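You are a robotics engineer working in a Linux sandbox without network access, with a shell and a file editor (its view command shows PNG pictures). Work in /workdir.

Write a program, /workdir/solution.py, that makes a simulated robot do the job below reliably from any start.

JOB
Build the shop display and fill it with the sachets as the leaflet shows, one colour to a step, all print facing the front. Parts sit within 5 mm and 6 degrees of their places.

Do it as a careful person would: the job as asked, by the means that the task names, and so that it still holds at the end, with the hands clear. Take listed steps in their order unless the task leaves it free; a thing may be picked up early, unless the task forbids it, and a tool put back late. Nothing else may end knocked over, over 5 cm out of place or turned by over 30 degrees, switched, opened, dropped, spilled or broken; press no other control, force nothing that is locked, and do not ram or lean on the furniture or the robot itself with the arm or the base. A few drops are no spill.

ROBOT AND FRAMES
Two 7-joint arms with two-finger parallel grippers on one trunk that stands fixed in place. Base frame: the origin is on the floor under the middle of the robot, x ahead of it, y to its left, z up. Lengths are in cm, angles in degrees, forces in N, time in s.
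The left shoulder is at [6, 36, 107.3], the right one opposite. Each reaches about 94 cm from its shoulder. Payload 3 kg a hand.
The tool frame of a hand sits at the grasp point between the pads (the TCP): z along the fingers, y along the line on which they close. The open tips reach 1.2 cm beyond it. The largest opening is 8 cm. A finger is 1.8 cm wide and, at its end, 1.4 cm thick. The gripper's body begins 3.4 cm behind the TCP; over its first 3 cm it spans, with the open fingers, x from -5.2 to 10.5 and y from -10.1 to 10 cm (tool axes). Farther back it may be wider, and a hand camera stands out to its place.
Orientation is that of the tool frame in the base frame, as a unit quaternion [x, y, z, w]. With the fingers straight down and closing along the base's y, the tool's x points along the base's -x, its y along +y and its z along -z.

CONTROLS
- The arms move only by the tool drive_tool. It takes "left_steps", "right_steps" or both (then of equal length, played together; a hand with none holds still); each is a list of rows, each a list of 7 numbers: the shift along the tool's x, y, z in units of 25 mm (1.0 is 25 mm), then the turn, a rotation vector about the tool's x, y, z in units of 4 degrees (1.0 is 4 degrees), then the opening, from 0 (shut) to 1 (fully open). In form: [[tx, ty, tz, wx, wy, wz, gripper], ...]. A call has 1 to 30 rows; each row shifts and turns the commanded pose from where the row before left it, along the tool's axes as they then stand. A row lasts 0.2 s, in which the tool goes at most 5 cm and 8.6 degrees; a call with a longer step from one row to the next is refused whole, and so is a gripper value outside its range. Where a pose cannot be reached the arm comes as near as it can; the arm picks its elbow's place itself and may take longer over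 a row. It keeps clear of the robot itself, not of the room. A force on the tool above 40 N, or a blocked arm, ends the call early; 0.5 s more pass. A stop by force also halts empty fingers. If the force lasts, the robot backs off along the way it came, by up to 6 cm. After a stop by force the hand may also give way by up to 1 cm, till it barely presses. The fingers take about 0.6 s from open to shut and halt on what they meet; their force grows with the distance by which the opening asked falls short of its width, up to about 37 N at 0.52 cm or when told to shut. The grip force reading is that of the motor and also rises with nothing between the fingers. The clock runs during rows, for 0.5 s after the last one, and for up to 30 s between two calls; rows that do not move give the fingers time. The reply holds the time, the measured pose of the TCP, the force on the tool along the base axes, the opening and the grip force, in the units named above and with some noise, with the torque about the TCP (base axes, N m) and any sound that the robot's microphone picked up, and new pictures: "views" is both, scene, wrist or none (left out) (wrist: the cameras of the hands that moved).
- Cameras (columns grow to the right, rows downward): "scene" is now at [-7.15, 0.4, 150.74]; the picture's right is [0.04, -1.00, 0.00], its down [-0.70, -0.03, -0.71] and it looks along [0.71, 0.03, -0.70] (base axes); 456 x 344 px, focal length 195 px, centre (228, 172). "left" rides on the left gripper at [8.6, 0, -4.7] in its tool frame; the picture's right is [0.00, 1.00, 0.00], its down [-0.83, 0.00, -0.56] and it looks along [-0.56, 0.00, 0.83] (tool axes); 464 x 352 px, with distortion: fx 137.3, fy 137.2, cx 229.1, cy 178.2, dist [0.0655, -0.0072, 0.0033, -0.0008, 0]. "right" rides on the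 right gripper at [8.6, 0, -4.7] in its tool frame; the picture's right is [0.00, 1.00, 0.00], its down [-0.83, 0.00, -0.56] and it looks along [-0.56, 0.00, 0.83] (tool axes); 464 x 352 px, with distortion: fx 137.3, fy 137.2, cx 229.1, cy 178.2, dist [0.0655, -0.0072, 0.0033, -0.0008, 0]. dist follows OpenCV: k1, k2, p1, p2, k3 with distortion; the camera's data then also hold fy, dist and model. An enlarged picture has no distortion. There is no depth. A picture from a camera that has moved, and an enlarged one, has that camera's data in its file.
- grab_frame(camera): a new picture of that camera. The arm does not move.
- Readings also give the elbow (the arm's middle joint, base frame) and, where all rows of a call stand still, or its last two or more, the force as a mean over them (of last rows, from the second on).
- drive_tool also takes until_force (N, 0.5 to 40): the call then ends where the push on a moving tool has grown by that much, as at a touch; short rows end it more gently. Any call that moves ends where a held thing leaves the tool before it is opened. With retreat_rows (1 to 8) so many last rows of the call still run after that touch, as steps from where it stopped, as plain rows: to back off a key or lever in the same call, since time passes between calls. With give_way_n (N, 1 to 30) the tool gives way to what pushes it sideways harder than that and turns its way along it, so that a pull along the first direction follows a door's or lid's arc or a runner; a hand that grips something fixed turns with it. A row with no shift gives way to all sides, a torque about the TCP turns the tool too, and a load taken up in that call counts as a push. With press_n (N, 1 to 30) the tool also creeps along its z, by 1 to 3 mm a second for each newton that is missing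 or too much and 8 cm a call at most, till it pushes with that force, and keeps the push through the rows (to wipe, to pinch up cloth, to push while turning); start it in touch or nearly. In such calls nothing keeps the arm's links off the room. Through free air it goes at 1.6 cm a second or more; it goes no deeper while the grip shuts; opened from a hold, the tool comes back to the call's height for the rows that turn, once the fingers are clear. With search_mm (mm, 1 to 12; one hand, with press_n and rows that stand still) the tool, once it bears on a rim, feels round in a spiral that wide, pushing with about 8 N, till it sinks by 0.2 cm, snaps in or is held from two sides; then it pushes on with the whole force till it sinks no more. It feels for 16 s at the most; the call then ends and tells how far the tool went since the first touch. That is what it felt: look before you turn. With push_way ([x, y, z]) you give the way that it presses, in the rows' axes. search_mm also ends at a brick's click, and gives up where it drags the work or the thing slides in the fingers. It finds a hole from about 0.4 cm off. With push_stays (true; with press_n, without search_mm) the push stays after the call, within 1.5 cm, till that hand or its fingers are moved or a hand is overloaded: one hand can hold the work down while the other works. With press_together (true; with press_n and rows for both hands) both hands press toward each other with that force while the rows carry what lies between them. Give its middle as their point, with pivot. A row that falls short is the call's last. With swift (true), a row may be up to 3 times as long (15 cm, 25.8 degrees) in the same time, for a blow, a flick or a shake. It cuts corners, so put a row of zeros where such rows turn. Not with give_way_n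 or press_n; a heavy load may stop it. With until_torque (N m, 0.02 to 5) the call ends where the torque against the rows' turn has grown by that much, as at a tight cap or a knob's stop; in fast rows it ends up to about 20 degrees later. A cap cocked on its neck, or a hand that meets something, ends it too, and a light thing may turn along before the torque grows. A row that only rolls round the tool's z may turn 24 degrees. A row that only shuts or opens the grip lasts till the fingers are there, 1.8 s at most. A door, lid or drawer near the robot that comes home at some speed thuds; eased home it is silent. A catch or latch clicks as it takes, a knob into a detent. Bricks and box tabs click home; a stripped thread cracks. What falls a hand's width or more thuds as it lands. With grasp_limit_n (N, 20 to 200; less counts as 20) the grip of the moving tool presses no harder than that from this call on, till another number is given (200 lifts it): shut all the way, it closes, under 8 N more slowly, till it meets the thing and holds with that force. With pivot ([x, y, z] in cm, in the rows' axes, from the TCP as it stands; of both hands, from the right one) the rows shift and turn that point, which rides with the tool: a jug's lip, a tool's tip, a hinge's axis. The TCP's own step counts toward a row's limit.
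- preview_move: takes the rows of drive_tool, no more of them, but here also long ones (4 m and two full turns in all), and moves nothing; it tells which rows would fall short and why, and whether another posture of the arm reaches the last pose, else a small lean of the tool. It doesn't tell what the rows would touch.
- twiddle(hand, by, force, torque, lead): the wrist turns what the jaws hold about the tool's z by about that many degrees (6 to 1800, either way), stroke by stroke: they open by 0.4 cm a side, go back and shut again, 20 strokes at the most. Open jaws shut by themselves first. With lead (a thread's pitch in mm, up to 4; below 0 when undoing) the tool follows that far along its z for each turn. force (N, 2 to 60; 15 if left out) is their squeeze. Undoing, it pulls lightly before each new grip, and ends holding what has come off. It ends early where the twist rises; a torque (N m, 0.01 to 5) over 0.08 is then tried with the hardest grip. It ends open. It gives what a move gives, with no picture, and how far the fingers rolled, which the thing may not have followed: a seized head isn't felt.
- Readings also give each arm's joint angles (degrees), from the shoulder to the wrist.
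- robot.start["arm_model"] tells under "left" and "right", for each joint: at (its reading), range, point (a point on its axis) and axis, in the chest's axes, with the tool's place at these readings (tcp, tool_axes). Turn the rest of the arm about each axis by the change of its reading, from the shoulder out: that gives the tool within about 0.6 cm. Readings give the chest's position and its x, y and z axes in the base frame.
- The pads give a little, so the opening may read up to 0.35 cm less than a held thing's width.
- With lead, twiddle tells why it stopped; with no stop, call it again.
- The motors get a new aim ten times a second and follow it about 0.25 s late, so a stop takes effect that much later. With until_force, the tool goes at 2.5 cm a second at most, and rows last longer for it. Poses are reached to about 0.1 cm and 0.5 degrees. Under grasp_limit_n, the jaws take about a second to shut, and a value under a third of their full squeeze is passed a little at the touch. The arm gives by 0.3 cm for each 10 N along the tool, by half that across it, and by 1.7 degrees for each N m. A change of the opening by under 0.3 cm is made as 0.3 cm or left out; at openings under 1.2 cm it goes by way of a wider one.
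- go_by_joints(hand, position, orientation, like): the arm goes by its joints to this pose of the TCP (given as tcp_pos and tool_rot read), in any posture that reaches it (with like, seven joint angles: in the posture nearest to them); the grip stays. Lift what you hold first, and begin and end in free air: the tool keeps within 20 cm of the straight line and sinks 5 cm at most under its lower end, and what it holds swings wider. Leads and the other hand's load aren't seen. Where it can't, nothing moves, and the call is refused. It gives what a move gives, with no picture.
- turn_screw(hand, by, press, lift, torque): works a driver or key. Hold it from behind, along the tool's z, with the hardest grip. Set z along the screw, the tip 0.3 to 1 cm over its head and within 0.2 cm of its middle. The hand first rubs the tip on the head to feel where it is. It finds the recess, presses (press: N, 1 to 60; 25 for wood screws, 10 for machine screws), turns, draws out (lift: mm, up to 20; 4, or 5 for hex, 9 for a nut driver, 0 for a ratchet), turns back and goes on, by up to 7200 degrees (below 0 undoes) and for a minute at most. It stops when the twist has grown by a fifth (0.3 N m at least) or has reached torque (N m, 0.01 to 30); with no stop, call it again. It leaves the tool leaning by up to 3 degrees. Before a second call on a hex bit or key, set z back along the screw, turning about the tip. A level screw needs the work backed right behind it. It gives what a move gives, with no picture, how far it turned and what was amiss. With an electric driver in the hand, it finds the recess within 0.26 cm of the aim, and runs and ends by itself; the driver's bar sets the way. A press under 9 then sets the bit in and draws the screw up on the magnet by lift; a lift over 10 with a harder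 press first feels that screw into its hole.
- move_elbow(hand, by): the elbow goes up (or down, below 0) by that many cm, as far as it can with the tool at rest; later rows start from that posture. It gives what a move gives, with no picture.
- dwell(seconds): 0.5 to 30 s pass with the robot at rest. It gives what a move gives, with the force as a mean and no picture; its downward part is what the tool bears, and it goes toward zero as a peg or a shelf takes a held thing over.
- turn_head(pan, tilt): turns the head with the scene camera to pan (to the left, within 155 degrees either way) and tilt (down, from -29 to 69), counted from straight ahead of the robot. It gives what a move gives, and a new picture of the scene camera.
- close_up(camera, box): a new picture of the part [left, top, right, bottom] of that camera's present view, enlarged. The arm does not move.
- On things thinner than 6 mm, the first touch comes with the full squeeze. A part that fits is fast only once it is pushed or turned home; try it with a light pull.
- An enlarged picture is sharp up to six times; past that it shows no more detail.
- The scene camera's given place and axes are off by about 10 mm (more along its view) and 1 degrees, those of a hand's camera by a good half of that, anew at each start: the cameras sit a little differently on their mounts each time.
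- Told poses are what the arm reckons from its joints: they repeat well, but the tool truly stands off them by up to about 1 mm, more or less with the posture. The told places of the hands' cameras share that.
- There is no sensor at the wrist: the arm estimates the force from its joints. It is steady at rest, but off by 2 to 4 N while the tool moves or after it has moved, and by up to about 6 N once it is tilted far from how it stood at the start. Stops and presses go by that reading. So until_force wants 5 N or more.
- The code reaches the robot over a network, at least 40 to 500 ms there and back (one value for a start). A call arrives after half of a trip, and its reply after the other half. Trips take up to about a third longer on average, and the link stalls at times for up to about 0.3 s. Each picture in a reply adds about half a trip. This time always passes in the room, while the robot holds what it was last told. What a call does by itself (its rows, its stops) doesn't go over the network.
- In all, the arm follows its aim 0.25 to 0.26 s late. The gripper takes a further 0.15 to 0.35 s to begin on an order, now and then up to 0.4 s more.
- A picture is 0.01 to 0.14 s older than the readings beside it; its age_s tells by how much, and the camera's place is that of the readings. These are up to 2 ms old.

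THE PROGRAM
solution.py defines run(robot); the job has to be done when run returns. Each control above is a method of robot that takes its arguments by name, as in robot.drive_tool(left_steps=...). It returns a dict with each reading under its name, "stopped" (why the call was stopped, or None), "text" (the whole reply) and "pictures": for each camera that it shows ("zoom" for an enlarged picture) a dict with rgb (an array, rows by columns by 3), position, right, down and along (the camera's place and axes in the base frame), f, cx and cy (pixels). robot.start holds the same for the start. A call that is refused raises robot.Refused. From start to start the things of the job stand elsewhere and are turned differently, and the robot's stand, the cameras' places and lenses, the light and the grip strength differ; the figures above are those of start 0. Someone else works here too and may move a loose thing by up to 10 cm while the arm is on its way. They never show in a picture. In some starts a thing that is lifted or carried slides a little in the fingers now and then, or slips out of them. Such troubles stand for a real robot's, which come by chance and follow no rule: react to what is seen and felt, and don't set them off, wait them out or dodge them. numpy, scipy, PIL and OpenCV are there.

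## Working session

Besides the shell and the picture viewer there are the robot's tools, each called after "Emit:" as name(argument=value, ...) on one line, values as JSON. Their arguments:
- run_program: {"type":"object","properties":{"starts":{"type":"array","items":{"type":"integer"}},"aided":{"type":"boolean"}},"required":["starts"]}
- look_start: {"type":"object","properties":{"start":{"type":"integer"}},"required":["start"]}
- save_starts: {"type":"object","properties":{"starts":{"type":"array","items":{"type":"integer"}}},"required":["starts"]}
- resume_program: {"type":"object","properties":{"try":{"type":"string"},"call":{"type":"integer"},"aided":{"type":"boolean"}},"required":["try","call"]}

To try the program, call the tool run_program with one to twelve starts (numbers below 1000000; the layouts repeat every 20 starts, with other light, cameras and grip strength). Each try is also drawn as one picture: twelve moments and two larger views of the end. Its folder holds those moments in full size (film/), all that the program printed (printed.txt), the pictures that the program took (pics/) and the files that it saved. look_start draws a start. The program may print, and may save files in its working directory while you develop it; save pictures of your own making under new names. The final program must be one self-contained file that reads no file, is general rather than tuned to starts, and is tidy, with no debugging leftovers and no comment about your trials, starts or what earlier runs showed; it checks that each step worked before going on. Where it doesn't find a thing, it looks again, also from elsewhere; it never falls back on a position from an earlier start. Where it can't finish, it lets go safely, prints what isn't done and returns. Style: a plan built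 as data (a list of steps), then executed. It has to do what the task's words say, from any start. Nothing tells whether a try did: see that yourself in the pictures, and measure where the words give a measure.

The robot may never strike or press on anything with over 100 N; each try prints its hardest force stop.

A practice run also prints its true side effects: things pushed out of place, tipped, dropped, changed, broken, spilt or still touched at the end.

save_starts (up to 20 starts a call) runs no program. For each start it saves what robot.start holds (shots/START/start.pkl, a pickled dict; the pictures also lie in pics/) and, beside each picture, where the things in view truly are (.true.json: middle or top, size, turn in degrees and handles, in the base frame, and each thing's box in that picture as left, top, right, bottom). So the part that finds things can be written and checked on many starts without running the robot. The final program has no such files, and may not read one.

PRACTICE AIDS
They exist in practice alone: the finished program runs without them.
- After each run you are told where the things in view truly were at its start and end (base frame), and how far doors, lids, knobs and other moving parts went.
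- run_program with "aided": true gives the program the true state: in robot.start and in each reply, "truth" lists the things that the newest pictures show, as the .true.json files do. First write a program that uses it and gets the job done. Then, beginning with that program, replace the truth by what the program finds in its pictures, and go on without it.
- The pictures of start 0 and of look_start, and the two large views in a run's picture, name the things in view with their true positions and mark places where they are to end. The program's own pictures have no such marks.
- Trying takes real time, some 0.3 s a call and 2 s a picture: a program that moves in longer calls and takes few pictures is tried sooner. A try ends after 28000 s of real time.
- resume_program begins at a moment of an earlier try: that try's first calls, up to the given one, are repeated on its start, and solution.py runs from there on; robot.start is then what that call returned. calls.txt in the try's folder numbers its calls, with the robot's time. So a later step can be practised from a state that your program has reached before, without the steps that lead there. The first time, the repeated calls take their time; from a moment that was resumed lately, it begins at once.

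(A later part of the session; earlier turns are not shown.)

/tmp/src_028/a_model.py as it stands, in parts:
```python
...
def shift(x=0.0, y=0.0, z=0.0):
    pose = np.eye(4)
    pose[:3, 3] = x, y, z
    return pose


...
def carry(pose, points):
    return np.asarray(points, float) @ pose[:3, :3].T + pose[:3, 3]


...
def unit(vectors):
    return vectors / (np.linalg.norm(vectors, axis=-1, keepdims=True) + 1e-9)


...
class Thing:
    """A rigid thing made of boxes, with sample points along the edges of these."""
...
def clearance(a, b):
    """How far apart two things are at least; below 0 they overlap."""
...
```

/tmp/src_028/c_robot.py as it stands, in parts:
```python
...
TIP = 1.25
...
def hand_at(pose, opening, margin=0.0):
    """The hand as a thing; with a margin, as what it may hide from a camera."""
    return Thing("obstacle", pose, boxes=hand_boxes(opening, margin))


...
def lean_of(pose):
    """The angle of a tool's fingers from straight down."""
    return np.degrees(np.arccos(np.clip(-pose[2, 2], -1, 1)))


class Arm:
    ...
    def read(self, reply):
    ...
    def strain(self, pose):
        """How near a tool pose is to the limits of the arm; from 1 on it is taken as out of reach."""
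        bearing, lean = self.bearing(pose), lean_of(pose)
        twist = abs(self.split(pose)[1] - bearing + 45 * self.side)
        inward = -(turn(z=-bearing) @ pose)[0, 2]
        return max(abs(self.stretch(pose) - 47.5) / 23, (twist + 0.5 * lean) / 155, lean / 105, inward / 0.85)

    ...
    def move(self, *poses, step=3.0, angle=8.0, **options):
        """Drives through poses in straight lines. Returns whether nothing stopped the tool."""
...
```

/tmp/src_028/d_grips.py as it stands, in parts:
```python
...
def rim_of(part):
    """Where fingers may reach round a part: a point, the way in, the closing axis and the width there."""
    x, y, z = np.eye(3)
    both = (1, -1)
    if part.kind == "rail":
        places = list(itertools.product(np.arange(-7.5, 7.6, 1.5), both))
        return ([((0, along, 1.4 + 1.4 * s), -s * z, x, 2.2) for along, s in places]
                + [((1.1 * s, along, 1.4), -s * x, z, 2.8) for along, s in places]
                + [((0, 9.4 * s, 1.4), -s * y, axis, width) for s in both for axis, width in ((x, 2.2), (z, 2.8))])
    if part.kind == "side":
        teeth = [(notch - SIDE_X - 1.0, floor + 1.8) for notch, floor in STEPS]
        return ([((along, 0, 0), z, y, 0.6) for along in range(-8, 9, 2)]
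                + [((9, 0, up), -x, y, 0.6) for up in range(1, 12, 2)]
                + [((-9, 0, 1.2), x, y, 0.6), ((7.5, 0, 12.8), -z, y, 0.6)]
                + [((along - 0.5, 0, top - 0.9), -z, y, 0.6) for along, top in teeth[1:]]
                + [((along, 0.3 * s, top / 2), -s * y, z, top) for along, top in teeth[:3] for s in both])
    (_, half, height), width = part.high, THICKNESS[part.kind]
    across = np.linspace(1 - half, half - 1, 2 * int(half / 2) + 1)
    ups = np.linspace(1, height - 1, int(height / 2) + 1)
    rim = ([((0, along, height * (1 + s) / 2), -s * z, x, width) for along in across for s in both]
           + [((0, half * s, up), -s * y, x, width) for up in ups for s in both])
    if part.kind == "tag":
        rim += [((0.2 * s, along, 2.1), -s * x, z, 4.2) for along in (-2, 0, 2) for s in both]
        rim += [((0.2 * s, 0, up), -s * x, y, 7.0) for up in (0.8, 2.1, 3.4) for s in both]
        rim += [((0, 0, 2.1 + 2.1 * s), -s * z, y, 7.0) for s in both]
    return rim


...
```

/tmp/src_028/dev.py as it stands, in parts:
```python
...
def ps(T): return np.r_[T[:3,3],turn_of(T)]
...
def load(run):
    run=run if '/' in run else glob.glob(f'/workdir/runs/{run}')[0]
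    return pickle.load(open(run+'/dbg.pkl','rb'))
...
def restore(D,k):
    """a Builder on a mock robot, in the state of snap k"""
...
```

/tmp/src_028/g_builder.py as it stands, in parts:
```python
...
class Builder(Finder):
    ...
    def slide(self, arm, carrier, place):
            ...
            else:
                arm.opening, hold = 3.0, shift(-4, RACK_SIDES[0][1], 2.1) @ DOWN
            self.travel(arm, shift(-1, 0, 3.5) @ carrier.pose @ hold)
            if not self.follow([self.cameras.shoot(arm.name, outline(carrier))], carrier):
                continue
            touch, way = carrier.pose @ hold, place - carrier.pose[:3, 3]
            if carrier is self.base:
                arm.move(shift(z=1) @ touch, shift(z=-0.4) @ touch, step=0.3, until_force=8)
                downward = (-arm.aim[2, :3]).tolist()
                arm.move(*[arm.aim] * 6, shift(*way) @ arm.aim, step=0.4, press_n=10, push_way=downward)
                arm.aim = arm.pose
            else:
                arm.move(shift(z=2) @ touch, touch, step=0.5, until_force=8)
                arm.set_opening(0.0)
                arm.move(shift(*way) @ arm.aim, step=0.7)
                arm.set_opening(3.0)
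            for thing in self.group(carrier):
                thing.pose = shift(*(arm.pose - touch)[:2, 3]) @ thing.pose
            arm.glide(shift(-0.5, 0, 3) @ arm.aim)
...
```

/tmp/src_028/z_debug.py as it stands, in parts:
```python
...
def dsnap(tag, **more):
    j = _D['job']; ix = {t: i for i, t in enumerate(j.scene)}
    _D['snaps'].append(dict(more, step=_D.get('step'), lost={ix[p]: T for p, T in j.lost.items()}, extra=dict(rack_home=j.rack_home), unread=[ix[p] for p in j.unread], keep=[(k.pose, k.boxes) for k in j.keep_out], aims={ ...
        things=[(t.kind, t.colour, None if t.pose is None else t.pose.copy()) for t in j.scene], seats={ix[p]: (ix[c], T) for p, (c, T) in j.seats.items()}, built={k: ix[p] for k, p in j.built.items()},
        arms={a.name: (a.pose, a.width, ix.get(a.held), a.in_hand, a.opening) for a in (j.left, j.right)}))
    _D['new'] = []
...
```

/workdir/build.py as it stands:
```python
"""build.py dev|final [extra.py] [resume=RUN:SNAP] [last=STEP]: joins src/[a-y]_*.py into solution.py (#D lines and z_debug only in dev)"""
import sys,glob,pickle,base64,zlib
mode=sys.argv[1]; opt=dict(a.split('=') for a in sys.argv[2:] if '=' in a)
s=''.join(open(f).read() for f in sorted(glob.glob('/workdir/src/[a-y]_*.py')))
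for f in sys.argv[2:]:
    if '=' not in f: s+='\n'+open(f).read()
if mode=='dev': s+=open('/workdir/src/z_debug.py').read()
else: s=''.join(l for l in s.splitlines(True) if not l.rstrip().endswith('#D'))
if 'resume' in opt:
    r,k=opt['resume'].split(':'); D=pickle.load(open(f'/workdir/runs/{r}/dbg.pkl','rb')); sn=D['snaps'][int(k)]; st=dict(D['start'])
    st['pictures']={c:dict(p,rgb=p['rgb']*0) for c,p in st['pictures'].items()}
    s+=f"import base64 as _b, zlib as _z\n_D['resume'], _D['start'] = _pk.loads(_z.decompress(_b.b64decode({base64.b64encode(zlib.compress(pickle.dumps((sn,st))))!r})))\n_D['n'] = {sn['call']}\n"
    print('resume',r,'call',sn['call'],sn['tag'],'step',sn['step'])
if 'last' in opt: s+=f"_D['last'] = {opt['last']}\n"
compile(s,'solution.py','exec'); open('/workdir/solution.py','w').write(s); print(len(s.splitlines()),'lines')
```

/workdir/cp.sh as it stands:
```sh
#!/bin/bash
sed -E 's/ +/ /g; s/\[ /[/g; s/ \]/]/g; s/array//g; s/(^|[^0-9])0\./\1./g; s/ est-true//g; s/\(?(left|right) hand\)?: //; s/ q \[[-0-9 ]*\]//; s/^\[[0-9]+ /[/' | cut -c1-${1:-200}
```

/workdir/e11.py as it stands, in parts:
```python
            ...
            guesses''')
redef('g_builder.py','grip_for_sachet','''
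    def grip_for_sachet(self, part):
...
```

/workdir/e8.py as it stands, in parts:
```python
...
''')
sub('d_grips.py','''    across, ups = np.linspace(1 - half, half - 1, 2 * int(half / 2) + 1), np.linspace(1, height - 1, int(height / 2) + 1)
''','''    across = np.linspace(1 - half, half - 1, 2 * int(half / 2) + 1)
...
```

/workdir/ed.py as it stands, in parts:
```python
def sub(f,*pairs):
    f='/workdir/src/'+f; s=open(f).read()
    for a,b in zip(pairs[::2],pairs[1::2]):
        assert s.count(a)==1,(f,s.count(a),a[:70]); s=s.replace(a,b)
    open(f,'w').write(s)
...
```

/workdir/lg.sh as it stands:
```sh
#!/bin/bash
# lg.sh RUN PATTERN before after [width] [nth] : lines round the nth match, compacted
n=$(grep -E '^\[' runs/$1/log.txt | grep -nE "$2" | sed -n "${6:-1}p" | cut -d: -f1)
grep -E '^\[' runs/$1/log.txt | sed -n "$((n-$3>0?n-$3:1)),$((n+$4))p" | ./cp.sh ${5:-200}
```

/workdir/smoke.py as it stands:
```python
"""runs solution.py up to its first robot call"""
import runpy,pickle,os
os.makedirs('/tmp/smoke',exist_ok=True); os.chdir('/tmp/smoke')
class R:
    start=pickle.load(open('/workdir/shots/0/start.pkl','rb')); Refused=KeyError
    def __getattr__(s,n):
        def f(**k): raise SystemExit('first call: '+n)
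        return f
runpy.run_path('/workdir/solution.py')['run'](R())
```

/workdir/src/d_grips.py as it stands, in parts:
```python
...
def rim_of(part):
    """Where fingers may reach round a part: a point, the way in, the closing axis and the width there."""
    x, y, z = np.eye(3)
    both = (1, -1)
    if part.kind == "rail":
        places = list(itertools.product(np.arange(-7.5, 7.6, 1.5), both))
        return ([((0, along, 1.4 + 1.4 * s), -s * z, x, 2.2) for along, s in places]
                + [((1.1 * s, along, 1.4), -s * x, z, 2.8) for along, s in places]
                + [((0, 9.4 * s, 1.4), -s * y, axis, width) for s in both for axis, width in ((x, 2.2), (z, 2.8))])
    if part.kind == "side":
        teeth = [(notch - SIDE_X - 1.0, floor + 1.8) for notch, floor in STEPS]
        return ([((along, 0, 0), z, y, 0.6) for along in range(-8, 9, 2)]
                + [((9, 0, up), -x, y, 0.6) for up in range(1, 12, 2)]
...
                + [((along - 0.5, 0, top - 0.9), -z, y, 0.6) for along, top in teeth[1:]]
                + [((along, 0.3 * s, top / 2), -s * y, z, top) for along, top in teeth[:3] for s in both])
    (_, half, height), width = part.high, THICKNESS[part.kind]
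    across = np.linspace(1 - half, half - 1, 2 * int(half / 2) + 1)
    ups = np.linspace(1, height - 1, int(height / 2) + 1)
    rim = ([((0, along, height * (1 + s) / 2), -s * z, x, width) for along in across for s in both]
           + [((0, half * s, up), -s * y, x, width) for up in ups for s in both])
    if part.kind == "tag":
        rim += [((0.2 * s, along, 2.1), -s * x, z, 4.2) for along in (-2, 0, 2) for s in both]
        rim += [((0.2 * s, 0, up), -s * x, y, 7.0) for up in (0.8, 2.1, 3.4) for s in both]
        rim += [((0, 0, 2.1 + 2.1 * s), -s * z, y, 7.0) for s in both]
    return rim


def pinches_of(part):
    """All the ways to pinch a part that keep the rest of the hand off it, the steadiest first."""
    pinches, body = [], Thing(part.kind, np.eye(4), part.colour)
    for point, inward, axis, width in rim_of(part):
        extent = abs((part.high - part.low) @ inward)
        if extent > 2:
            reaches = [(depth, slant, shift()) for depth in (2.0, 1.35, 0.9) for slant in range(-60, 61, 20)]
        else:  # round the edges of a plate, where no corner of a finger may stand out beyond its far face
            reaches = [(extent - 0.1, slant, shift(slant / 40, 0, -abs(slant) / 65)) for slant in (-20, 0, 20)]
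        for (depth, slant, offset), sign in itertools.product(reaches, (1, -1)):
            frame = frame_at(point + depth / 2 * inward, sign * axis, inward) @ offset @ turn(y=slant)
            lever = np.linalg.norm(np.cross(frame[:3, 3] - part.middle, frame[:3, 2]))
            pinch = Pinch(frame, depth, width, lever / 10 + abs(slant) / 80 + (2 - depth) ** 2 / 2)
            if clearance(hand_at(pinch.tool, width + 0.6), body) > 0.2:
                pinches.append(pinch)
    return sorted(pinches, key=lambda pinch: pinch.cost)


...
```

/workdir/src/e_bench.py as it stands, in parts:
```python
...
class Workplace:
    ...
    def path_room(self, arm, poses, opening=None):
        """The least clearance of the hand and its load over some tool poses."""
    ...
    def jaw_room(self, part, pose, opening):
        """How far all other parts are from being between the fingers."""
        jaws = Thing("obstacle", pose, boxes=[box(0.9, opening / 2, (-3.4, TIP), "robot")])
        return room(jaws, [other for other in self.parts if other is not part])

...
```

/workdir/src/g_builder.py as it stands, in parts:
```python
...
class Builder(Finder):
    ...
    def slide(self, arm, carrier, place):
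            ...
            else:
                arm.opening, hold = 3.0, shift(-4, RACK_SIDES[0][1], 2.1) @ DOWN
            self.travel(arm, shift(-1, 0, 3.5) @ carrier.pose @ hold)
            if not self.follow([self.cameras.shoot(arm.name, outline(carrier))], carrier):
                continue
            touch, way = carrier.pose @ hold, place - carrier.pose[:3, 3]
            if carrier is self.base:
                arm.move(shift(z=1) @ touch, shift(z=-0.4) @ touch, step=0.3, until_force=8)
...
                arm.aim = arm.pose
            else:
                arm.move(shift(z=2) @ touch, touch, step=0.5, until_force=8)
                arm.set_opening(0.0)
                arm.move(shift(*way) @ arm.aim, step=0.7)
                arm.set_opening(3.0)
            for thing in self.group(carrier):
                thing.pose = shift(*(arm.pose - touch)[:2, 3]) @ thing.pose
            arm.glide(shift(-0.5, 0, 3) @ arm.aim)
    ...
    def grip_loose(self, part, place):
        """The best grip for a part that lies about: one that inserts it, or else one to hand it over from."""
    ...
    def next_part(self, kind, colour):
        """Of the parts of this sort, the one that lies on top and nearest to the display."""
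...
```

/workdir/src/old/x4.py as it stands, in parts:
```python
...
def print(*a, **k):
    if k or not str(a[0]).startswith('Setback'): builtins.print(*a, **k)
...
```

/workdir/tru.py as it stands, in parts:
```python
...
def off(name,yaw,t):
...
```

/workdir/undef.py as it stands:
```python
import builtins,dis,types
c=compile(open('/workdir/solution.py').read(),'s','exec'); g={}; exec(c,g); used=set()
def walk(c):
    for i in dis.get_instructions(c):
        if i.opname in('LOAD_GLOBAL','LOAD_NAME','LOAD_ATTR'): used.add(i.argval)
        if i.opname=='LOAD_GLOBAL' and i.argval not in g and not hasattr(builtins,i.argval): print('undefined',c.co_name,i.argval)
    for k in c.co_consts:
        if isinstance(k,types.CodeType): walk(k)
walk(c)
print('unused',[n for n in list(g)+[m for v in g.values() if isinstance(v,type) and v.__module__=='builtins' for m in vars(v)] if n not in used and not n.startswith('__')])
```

```bash
cd /workdir && cat > e12.py <<'E'
exec(open('ed.py').read())
sub('g_builder.py',
'''                downward = (-arm.aim[2, :3]).tolist()
                arm.move(*[arm.aim] * 6, shift(*way) @ arm.aim, step=0.4, press_n=10, push_way=downward)
''','''                start, pressing = arm.aim, dict(press_n=10, push_way=(-arm.aim[2, :3]).tolist())
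                if arm.move(*[start] * 6, shift(*1.65 * unit(way)) @ start, step=0.07, **pressing):  # eases it loose
                    arm.move(shift(*way) @ start, step=0.4, **pressing)
''')
sub('d_grips.py',
'''                + [((-9, 0, 1.2), x, y, 0.6), ((7.5, 0, 12.8), -z, y, 0.6)]''',
'''                + [((-9, 0, 1.2), x, y, 0.6), ((-9, 0, 1.9), x, z, 3.8), ((7.5, 0, 12.8), -z, y, 0.6)]''')
E
python3 e12.py && python3 build.py dev && python3 - <<'E'
exec(open('src/dev.py').read())
print(Thing('side').boxes[:4,:,[0,2]].reshape(4,-1))
for run,k in (('029_start9',32),('029_start15',40)):
    D=load(run); j=restore(D,k); p=j.next_part('side',None); print(ps(inverse(j.rack.pose)@p.pose))
    t=time.time()
    try: j.grip_loose(p,('side',-1))
    except Trouble as e: print(e)
    print(time.time()-t)
E
sed -n '/^def hand_at/,/^def limb/p' src/c_robot.py
```

```text
2131 lines
[[-9.    0.   -7.91  3.8 ]
 [-7.91  0.   -6.83  2.  ]
 [-6.83  0.   -5.9   3.8 ]
 [-5.9   0.   -4.91  5.4 ]]
[  1.53 -16.91   1.02 -59.49  -0.72  -0.38]
no hand gets hold of the side as it lies
5.179886817932129
[ 0.4  -9.84  2.3  90.   -0.44 -0.44]
no hand gets hold of the side as it lies
7.994893789291382
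def hand_at(pose, opening, margin=0.0):
    """The hand as a thing; with a margin, as what it may hide from a camera."""
    return Thing("obstacle", pose, boxes=hand_boxes(opening, margin))


def fingertips(pose, opening):
    """The sharp edges of the rubber pads, as the hand's own camera sees them."""
    half = opening / 2
    tips = Thing("fingertips", pose, boxes=[
        box(0.86, (side * (half + inner), side * (half + outer)), (back, 1.06), colour) for side in (1, -1)
        for inner, outer, back, colour in ((0.25, 1.0, -0.5, "pad"), (1.0, 1.4, -1.5, "robot"))])
    keep = (np.abs(np.abs(tips.points[:, 1]) - half - 0.7) < 0.35) & (tips.points[:, 2] > -0.55)
    tips.points, tips.axes = np.repeat(tips.points[keep], 3, axis=0), np.repeat(tips.axes[keep], 3)
    return tips


def limb(start, end, radius):
```

```bash
cd /workdir && python3 - <<'E'
exec(open('ed.py').read())
sub('d_grips.py','''-abs(slant) / 65)) for slant in (-20, 0, 20)]''','''-abs(slant) / 70)) for slant in range(-40, 41, 20)]''')
exec(open('src/dev.py').read())
for run,k in (('029_start9',32),('029_start15',40)):
    D=load(run); j=restore(D,k); p=j.next_part('side',None); print(ps(inverse(j.rack.pose)@p.pose))
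    t=time.time()
    try: j.grip_loose(p,('side',-1))
    except Trouble as e: print(e)
    print(time.time()-t)
E
grep -n "range(-40, 41, 20)" src/d_grips.py | awk '{print length($0)}'; sed -n '/^def hand_boxes/,/^def hand_at/p' src/c_robot.py; grep -hE "grip side|handover side|TROUBLE|DROP" runs/029_start{0,1,3,4,7,12}/log.txt | ./cp.sh 100 | sed -E 's/^\[[^]]*\] //' | grep -v "was let go" | cut -c1-75
```

```text
[  1.53 -16.91   1.02 -59.49  -0.72  -0.38]
no hand gets hold of the side as it lies
5.496290922164917
[ 0.4  -9.84  2.3  90.   -0.44 -0.44]
no hand gets hold of the side as it lies
8.868622064590454
120
def hand_boxes(opening, margin=0.0):
    half = opening / 2
    boxes = [box(2.3, 10.1, (-5.5, -3.4), "robot"), box(3.15, 10.4, (-12.0, -5.5), "robot"),
             box((-5.2, -2.5), 2.6, (-10.5, -4.8), "robot"), box((3.0, 7.5), 0.8, (-10.5, -6.2), "robot"),
             box((7.2, 10.8), 1.6, (-7.5, -3.8), "robot"), box(5.0, 5.0, (-27.0, -10.5), "robot")]
    for side in (1, -1):
        boxes += [box(0.9, (side * half, side * (half + 1.45)), (-0.9, TIP), "robot"),
                  box(1.0, (side * (half + 0.6), side * (half + 2.0)), (-2.1, -0.9), "robot"),
                  box(1.05, (side * (half + 0.6), side * (half + 2.6)), (-3.4, -2.1), "robot")]
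    return [(limits + [[-margin], [margin]], colour) for limits, colour in boxes]


def hand_at(pose, opening, margin=0.0):
DROP side 7 28 [-.2 -6.39 12.86 .43 . -.03]
grip side right 1.71 (0, 30, 1.35, .35, .42) [.13 . 7.6 . 180. -.] 6.47 2.9
DROP side 5 28 [1.08 -11.28 12.87 .14 .13 .13]
DROP side 9 22 [-.18 -6.49 12.81 .07 -. .89]
grip side right 1.23 (0, 15, 1.35, .77, .48) [7.5 . 12.7 . -180. .] .72 2.5
DROP side 4 28 [1.24 -13.57 12.79 .12 -.11 .25]
DROP side 9 22 [-.54 -6.6 12.87 -.07 -.11 .99]
grip side right 1.22 (0, 15, 1.35, .77, .45) [7.5 -. 12.7 -. 180. -.] .94 2
DROP side 8 28 [.52 -4.07 12.72 -.02 -.13 .98]
grip side right .01 (0, 0, 2.0, .57, .28) [.13 -. 6.95 . 180. -.] .0 2.2
DROP side 9 22 [.37 -6.52 12.84 -.23 .11 2.04]
grip side right .76 (0, 0, 2.0, .8, .31) [7.5 . 12.05 -. -180. .] 3.83 2.2
DROP side 4 28 [1.22 -13.59 12.8 .25 . .11]
DROP side 13 22 [-4.82 2.36 12.74 -.38 -.12 -.05]
grip side right 2.98 (0, 30, 2.0, .49, .57) [-5.96 . 3.73 -. 160. .] 60.32 
DROP side 7 28 [.88 -6.46 12.81 .07 -.01 .44]
grip side right 2.7 (0, 15, .9, .15, .3) [-3.14 -. 6.4 -. 160. -.] 29.52 1.
DROP side 8 22 [.74 -8.69 12.75 -.31 -.11 .9]
grip side right .84 (0, 0, 2.0, .8, .37) [7.5 -. 12.05 -. 180. -.] 17.51 2.
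```

```bash
cd /workdir && python3 - <<'E'
exec(open('src/dev.py').read())
D=load('029_start15'); j=restore(D,40); part=j.next_part('side',None); arm=j.right
for pinch in pinches_of(part):
    pose=part.pose@pinch.tool
    if pinch.width>1 and lean_of(pose)<70 and pose[0,2]>0.1 and pose[0,0]<0:
        back=-pose[:3,2]; way=[shift(*d*back)@pose for d in (0.3*pinch.shallow,1,2.5,4.5)]; way+=[shift(z=z)@way[-1] for z in (3,7,12)]
        op=min(pinch.width+.8,8)
        r=min(((clearance(hand_at(w,op),t),i,str(t)) for i,w in enumerate(way) for t in j.scene if t.pose is not None))
        print(pinch.width,pinch.depth,round(lean_of(pose)),np.round(ps(inverse(j.rack.pose)@pose)[:3],1),round(r[0],2),r[1:],round(j.jaw_room(part,pose,op),2),round(arm.strain(pose),2))
E
```

```text
3.8 2.0 50 [ -7.8 -11.7   2.5] -1.44 (0, 'rack') 0.64 0.5
3.8 1.35 50 [ -8.4 -11.7   2.7] -1.15 (0, 'rack') 0.64 0.52
3.8 2.0 30 [ -7.7 -11.7   2.5] -1.44 (0, 'rack') 0.64 0.56
7.0 0.5 20 [ -1.8 -13.3   3.6] -2.1 (0, 'blue sachet') 0.61 0.31
3.8 1.35 30 [ -8.2 -11.7   2.8] -1.12 (0, 'rack') 0.64 0.58
3.8 0.9 50 [ -8.8 -11.7   2.8] -0.76 (0, 'rack') 0.64 0.54
7.0 0.5 40 [ -1.6 -13.3   3.7] -3.11 (1, 'orange sachet') 0.61 0.38
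5.4 0.5 20 [ -4.8 -12.5   3.6] -2.3 (0, 'orange sachet') 0.61 0.43
5.4 0.5 40 [ -4.6 -12.5   3.7] -2.54 (0, 'orange sachet') 0.61 0.47
3.8 0.9 30 [ -8.6 -11.7   3. ] -0.78 (0, 'rack') 0.64 0.6
3.8 0.5 20 [ -7.8 -11.7   3.6] -1.12 (0, 'orange sachet') 0.64 0.55
3.8 0.5 40 [ -7.6 -11.7   3.7] -0.81 (0, 'orange sachet') 0.64 0.58
```

```bash
cd /workdir && python3 - <<'E'
exec(open('ed.py').read())
sub('d_grips.py','''-abs(slant) / 70)) for slant in range(-40, 41, 20)]''','''-np.sin(abs(slant) / 57) * 0.8)) for slant in slants]''',
'''for depth in (2.0, 1.35, 0.9) for slant in range(-60, 61, 20)]''','''for depth in (2.0, 1.35, 0.9) for slant in slants]''',
'''    pinches, body = [], Thing(part.kind, np.eye(4), part.colour)''','''    pinches, body, slants = [], Thing(part.kind, np.eye(4), part.colour), range(-60, 61, 20)''',
'shift(slant / 40, 0,','shift(0.5 * np.sign(slant), 0,')
exec(open('src/dev.py').read())
D=load('029_start15'); j=restore(D,40); part=j.next_part('side',None); arm=j.right
for pinch in pinches_of(part):
    pose=part.pose@pinch.tool
    if pinch.width==3.8 and pinch.shallow and lean_of(pose)<70 and pose[0,2]>0.1:
        back=-pose[:3,2]; way=[shift(*d*back)@pose for d in (0.3*pinch.shallow,1,2.5,4.5)]; way+=[shift(z=z)@way[-1] for z in (3,7,12)]
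        op=min(pinch.width+.8,8)
        r=min(((clearance(hand_at(w,op),t),i,str(t)) for i,w in enumerate(way) for t in j.scene if t.pose is not None))
        tips=carry(inverse(j.rack.pose)@pose,[(s*.9,0,TIP) for s in (1,-1)]); low=tips[tips[:,2].argmin()]
        print(pinch.width,pinch.depth,round(lean_of(pose)),np.round(low,2),round(r[0],2),r[1:],round(j.path_room(arm,way,op),2),round(arm.strain(pose),2))
try: j.grip_loose(part,('side',-1))
except Trouble as e: print(e)
E
```

```text
3.8 0.5 20 [ -8.25 -11.66   2.08] -1.12 (0, 'orange sachet') -1.12 0.55
3.8 0.5 20 [ -8.25 -11.66   2.08] -1.12 (0, 'orange sachet') -1.12 0.98
3.8 0.5 40 [ -8.02 -11.66   2.1 ] -0.66 (0, 'orange sachet') -0.66 0.59
3.8 0.5 40 [ -8.02 -11.66   2.1 ] -0.66 (0, 'orange sachet') -0.66 1.05
3.8 0.5 60 [ -7.72 -11.66   2.14] -0.43 (0, 'orange sachet') -3.76 0.57
3.8 0.5 60 [ -7.72 -11.66   2.14] -0.43 (0, 'orange sachet') -0.43 1.12
no hand gets hold of the side as it lies
```

```bash
cd /workdir && cp /tmp/src_028/d_grips.py src/d_grips.py && sed -i "s/extra=dict(rack_home=j.rack_home)/extra=dict(rack_home=j.rack_home, shaken=j.shaken)/" src/z_debug.py && python3 build.py dev && python3 smoke.py 2>&1 | tail -2 && python3 undef.py && python3 build.py dev resume=028_start107:18
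```

```text
2131 lines
SystemExit: first call: preview_move

unused []
resume 028_start107 call 85 trouble step 7
2134 lines
```

Emit:
resume_program(try="028_start107", call=85, aided=true)

```text
start 107: the program ran to its end; ended at 1511 s after 811 calls; force stops 0; side effects: none; picture: runs/032_start107/film.png
truly, at the start (base frame, cm): display base middle [81.6, -6.9, 73.0], turned -92.0 degrees; stepped side middle [75.1, -45.1, 79.0], turned -93.0 degrees; stepped side middle [74.9, -49.5, 79.0], turned -93.0 degrees; pocket rail middle [80.3, 30.4, 74.0], turned 1.0 degrees; pocket rail middle [80.3, 25.4, 74.0], turned 1.0 degrees; pocket rail middle [80.4, 20.4, 74.0], turned 1.0 degrees; pocket rail middle [80.5, 15.4, 74.0], turned 1.0 degrees; pocket rail middle [80.5, 10.4, 74.0], turned 1.0 degrees; moringa sachet middle [77.5, -36.4, 77.8], turned -93.0 degrees; moringa sachet middle [70.8, -26.6, 77.8], turned -93.0 degrees; roselle sachet middle [81.1, -36.5, 77.8], turned -93.0 degrees; roselle sachet middle [74.4, -26.8, 77.8], turned -93.0 degrees; lemongrass sachet middle [67.2, -26.4, 77.8], turned -93.0 degrees; lemongrass sachet middle [73.9, -36.2, 77.8], turned -93.0 degrees; blue pea sachet middle [70.3, -36.0, 77.8], turned -93.0 degrees; blue pea sachet middle [81.6, -27.1, 77.8], turned -93.0 degrees
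truly, at the end (base frame, cm): display base middle [66.3, -7.5, 73.0], turned -93.0 degrees; stepped side middle [68.3, 2.3, 79.0], turned -93.0 degrees; stepped side middle [67.4, -17.3, 79.0], turned -93.0 degrees; pocket rail middle [72.5, -7.8, 82.4], turned 87.0 degrees; pocket rail middle [69.5, -7.7, 80.8], turned 87.0 degrees; pocket rail middle [66.5, -7.6, 79.2], turned 87.0 degrees; pocket rail middle [63.5, -7.4, 77.6], turned 87.0 degrees; pocket rail middle [60.5, -7.3, 76.0], turned 87.0 degrees; moringa sachet middle [60.5, -11.8, 80.4], turned -93.0 degrees; moringa sachet middle [60.9, -2.7, 80.4], turned -93.0 degrees; roselle sachet middle [63.5, -12.1, 82.0], turned -93.0 degrees; roselle sachet middle [63.9, -2.8, 82.0], turned -93.0 degrees; lemongrass sachet middle [66.9, -2.9, 83.6], turned -93.0 degrees; lemongrass sachet middle [66.5, -12.3, 83.6], turned -93.0 degrees; blue pea sachet middle [69.5, -12.4, 85.2], turned -93.0 degrees; blue pea sachet middle [69.9, -3.0, 85.2], turned -93.0 degrees
Setback: the rail is not where it was.
The parts sit within 2.9 mm and 3.3 degrees of their places.
The display is built and filled.
```

```bash
cd /workdir; grep -E '^\[' runs/032_start107/log.txt | grep -v preview | grep -E "TROUBLE|search|grip side|review|stand|sachet grip.* -?[12]\.[0-9]+$|look rail False|check" | ./cp.sh 150; ./lg.sh 032_start107 "TROUBLE the rail" 4 0 150; cat tru.py
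```

```text
[c110 s1] search side -124.16 .29 [81.5 -24.58 81.24 7.61 107.8 -141.81] <side [9.38 9.25 5.04] yaw -93.0 tilt 37>
[c131 s2] search side 250.51 .78 [71.58 -43.97 72.77 -37.98 1.04 -3.37] <side [. -.04 -.09] yaw -93.0 tilt 37>
[c155 s4] review [.86, .43, .88, .3, .95, .34, .84, .12, .82, .18]
[c155 s5] stand orange sachet 118.81 .87 [-.03 -1.01 1.13 -16.36 -5.74 -1.12] <sachet [-4.28 .23 -.] yaw -94.0 tilt 16>
[c155 s5] stand blue sachet 173.26 .86 [.12 -.84 .96 -14.65 .22 -.34] <sachet [-. .02 -.1] yaw -94.0 tilt 16>
[c155 s5] stand yellow sachet 167.54 .9 [.29 -.48 .8 -12.71 -7.76 -1.83] <sachet [.07 -.13 -.06] yaw -94.0 tilt 12>
[c155 s5] stand green sachet 196.52 .91 [-.15 -.62 2.53 -37.53 -5.33 -1.75] <sachet [-.11 -.02 .04] yaw -97.0 tilt 37>
[c155 s5] stand red sachet 184.22 .96 [-.2 -.6 2.52 -37.47 -5.39 -2.25] <sachet [-.05 .02 .03] yaw -97.0 tilt 37>
[c156 s5] grip side right 6.53 (1, 30, 1.35, .2, .28) [-8.61 . 1.7 . 150. -.] 26.1 2.97
[c237 s13] review [.88, .94, .93, .77, .97, .41, .94, .68, .94, .99]
[c237 s14] stand yellow sachet 196.53 .95 [.16 .24 .15 2.24 -6.84 .8] <sachet [-.13 -.07 .12] yaw -93.0 tilt 6>
[c237 s14] stand green sachet 227.71 .95 [-.18 -.7 2.75 -42.09 -5.48 -2.] <sachet [-.11 .02 -.] yaw -98.0 tilt 42>
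[c284 s22] look rail False .05 -27.83 <rail [-.03 -4.99 .] yaw 1.0 tilt 0>
[c284 s23] TROUBLE the rail is not where it was
[c310 s24] search rail 471.33 .98 [77.14 11. 72.48 .54 -.86 92.06] <rail [.04 .08 -.12] yaw 2.0 tilt 0>
[c421 s46] sachet grip .45 42.13 1.9 2.0 -2.81
[c426 s47] sachet grip .45 42.13 1.9 2.0 -2.81
[c485 s57] sachet grip .39 39.35 3.6 6.5 -2.5
[c490 s58] sachet grip .4 38.83 3.6 6.5 -2.5
[c668 s90] sachet grip .45 16.48 1.9 2.0 -1.09
[c671 s91] sachet grip .45 16.48 1.9 2.0 -1.09
[c884 s130] STEP 39 check the display
[c892 s131] check [('s', 26), ('s', 23), ('r', 40), ('r', 9), ('r', 8), ('r', 12), ('r', 10), ('s', 71), ('s', 71), ('s', 65), ('s', 65), ('s', 64), (
[c281 s22] watch 52 38
[c282 s22] preview {'every row is in reach': ''}
[c283 s22] mv l [80.42 15.39 79.8] err [. -.02 .07] .3 F [-1.1 -.8 2.4] w 3.78
[c284 s22] look rail False .05 -27.83 <rail [-.03 -4.99 .] yaw 1.0 tilt 0>
[c284 s23] TROUBLE the rail is not where it was
import numpy as np,sys
np.set_printoptions(precision=1,suppress=True,linewidth=200)
def off(name,yaw,t):
    P=np.array(t.split(),float).reshape(-1,2); b=P[0]; P=P[1:]
    N=[(1.5,9.8),(1.5,-9.8)]+[(-5.87+3*k,0) for k in (4,3,2,1,0)]
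    best=None
    for a in np.radians(yaw+90+np.linspace(-.5,.5,11)):
        L=(P-b)@np.array([[np.cos(a),-np.sin(a)],[np.sin(a),np.cos(a)]])
        n=np.array(N+[(-5.87+3*(i//2),4.7*np.sign(L[7+i,1])) for i in range(len(L)-7)]); e=10*(L-n); c=(e[:2]**2).sum()
        if best is None or c<best[0]: best=c,e
    e=best[1]; d=np.linalg.norm(e,axis=1); print(name,'sides %.1f rails %.1f sachets %.1f'%(d[:2].max(),d[2:7].max(),d[7:].max()),'x',e[7:,0],'y',e[7:,1])
```

```bash
cd /workdir && python3 - <<'E'
from tru import *
off('102',-95,'56.9 -2.0 59.1 7.6 57.5 -11.9 63.0 -2.6 60.0 -2.4 57.0 -2.0 54.0 -1.9 51.0 -1.6 50.7 -6.3 51.5 3.2 53.8 -6.4 54.6 2.9 57.6 2.7 56.8 -6.7 59.8 -6.9 60.6 2.4')
off('108',-89,'55.3 2.9 56.7 13.0 56.9 -6.9 61.5 2.9 58.5 2.9 55.5 2.8 52.5 3.0 49.4 2.8 49.7 -1.9 49.6 7.5 52.8 -1.6 52.6 7.6 55.6 7.4 55.7 -1.8 58.7 -1.9 58.6 7.7')
off('111',-91,'57.3 7.7 59.0 17.5 58.7 -2.1 63.6 7.6 60.6 7.6 57.6 7.6 54.6 7.7 51.5 7.8 51.6 3.2 51.8 12.6 54.7 3.1 54.9 12.5 57.8 12.5 57.7 3.1 60.7 3.0 60.8 12.4')
off('107',-93,'66.3 -7.5 68.3 2.3 67.4 -17.3 72.5 -7.8 69.5 -7.7 66.5 -7.6 63.5 -7.4 60.5 -7.3 60.5 -11.8 60.9 -2.7 63.5 -12.1 63.9 -2.8 66.9 -2.9 66.5 -12.3 69.5 -12.4 69.9 -3.0')
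E
for r in 028_start102 028_start108 028_start111 032_start107; do awk '/straighten the green/{p=1} p' runs/$r/log.txt | grep " tops " | sed -E 's/.*tops (\[[^]]*\]).*tilt ([0-9]+).*tilt ([0-9]+).*/\1\2,\3/' | ./cp.sh | tr '\n' ' '; echo; done
```

```text
102 sides 1.1 rails 1.4 sachets 2.0 x [0.4 0.6 1.4 1.8 1.8 1.6 1.6 2. ] y [-0.9  0.4  0.6 -0.   0.4  0.1  0.5 -0.1]
108 sides 2.8 rails 1.5 sachets 3.9 x [2.1 2.3 3.2 2.3 2.2 2.1 2.1 2.3] y [-0.3 -0.3  2.3  0.3 -2.  -0.  -1.4  0.6]
111 sides 0.6 rails 2.0 sachets 4.0 x [2.4 2.9 3.4 3.9 2.9 3.4 3.4 3. ] y [1.1 1.1 0.6 0.6 1.1 1.1 0.5 0.5]
107 sides 1.0 rails 1.2 sachets 3.1 x [2.7 2.6 2.8 2.6 2.6 2.9 2.9 2.6] y [ 1.4 -1.5 -0.2 -1.1 -0.8 -0.9 -0.5 -0.4]
[-.74 -.66]5,5 [.25 .32]1,1 [-.93 -.9]5,6 [.24 .29]2,2 [-.62 -.67]4,4 [.36 .43]2,2 [-.82 -.81]6,6 [.37 .4]2,2 [-.68 -.73]2,2 [.35 .34]2,2 
[-.68 -.68]5,5 [.27 .38]1,1 [-.75 -.88]6,6 [.47 .41]2,2 [-.7 -.7]5,5 [.39 .45]2,2 [-.77 -.76]6,6 [.39 .45]1,1 [-.69 -.79]1,1 [-.6 .22]1,1 [.43 .43]1,1 
[-.71 -.86]4,6 [.32 .37]1,1 [-.65 -.63]4,4 [.37 .39]2,2 [-.54 -.65]4,4 [.4 .32]2,2 [-.65 -.69]4,5 [.42 .5]2,2 [-.53 -.68]2,2 [.46 .35]2,2 
[-.84 -.76]5,5 [.28 .3]1,1 [-.75 -.79]4,5 [.32 .32]2,2 [-.63 -.6]4,3 [.38 .35]2,2 [-.57 -.59]4,4 [.38 .38]2,1 [-.63 -.7]2,1 [.33 .3]2,1 
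```

```bash
cd /workdir && python3 build.py dev && python3 smoke.py 2>&1 | tail -2 && python3 undef.py && rm -rf /tmp/src_033 && cp -r src /tmp/src_033 && df -h /workdir | tail -1
```

```text
2131 lines
SystemExit: first call: preview_move

unused []
/dev/vda        252G  4.6G   77G   6% /
```

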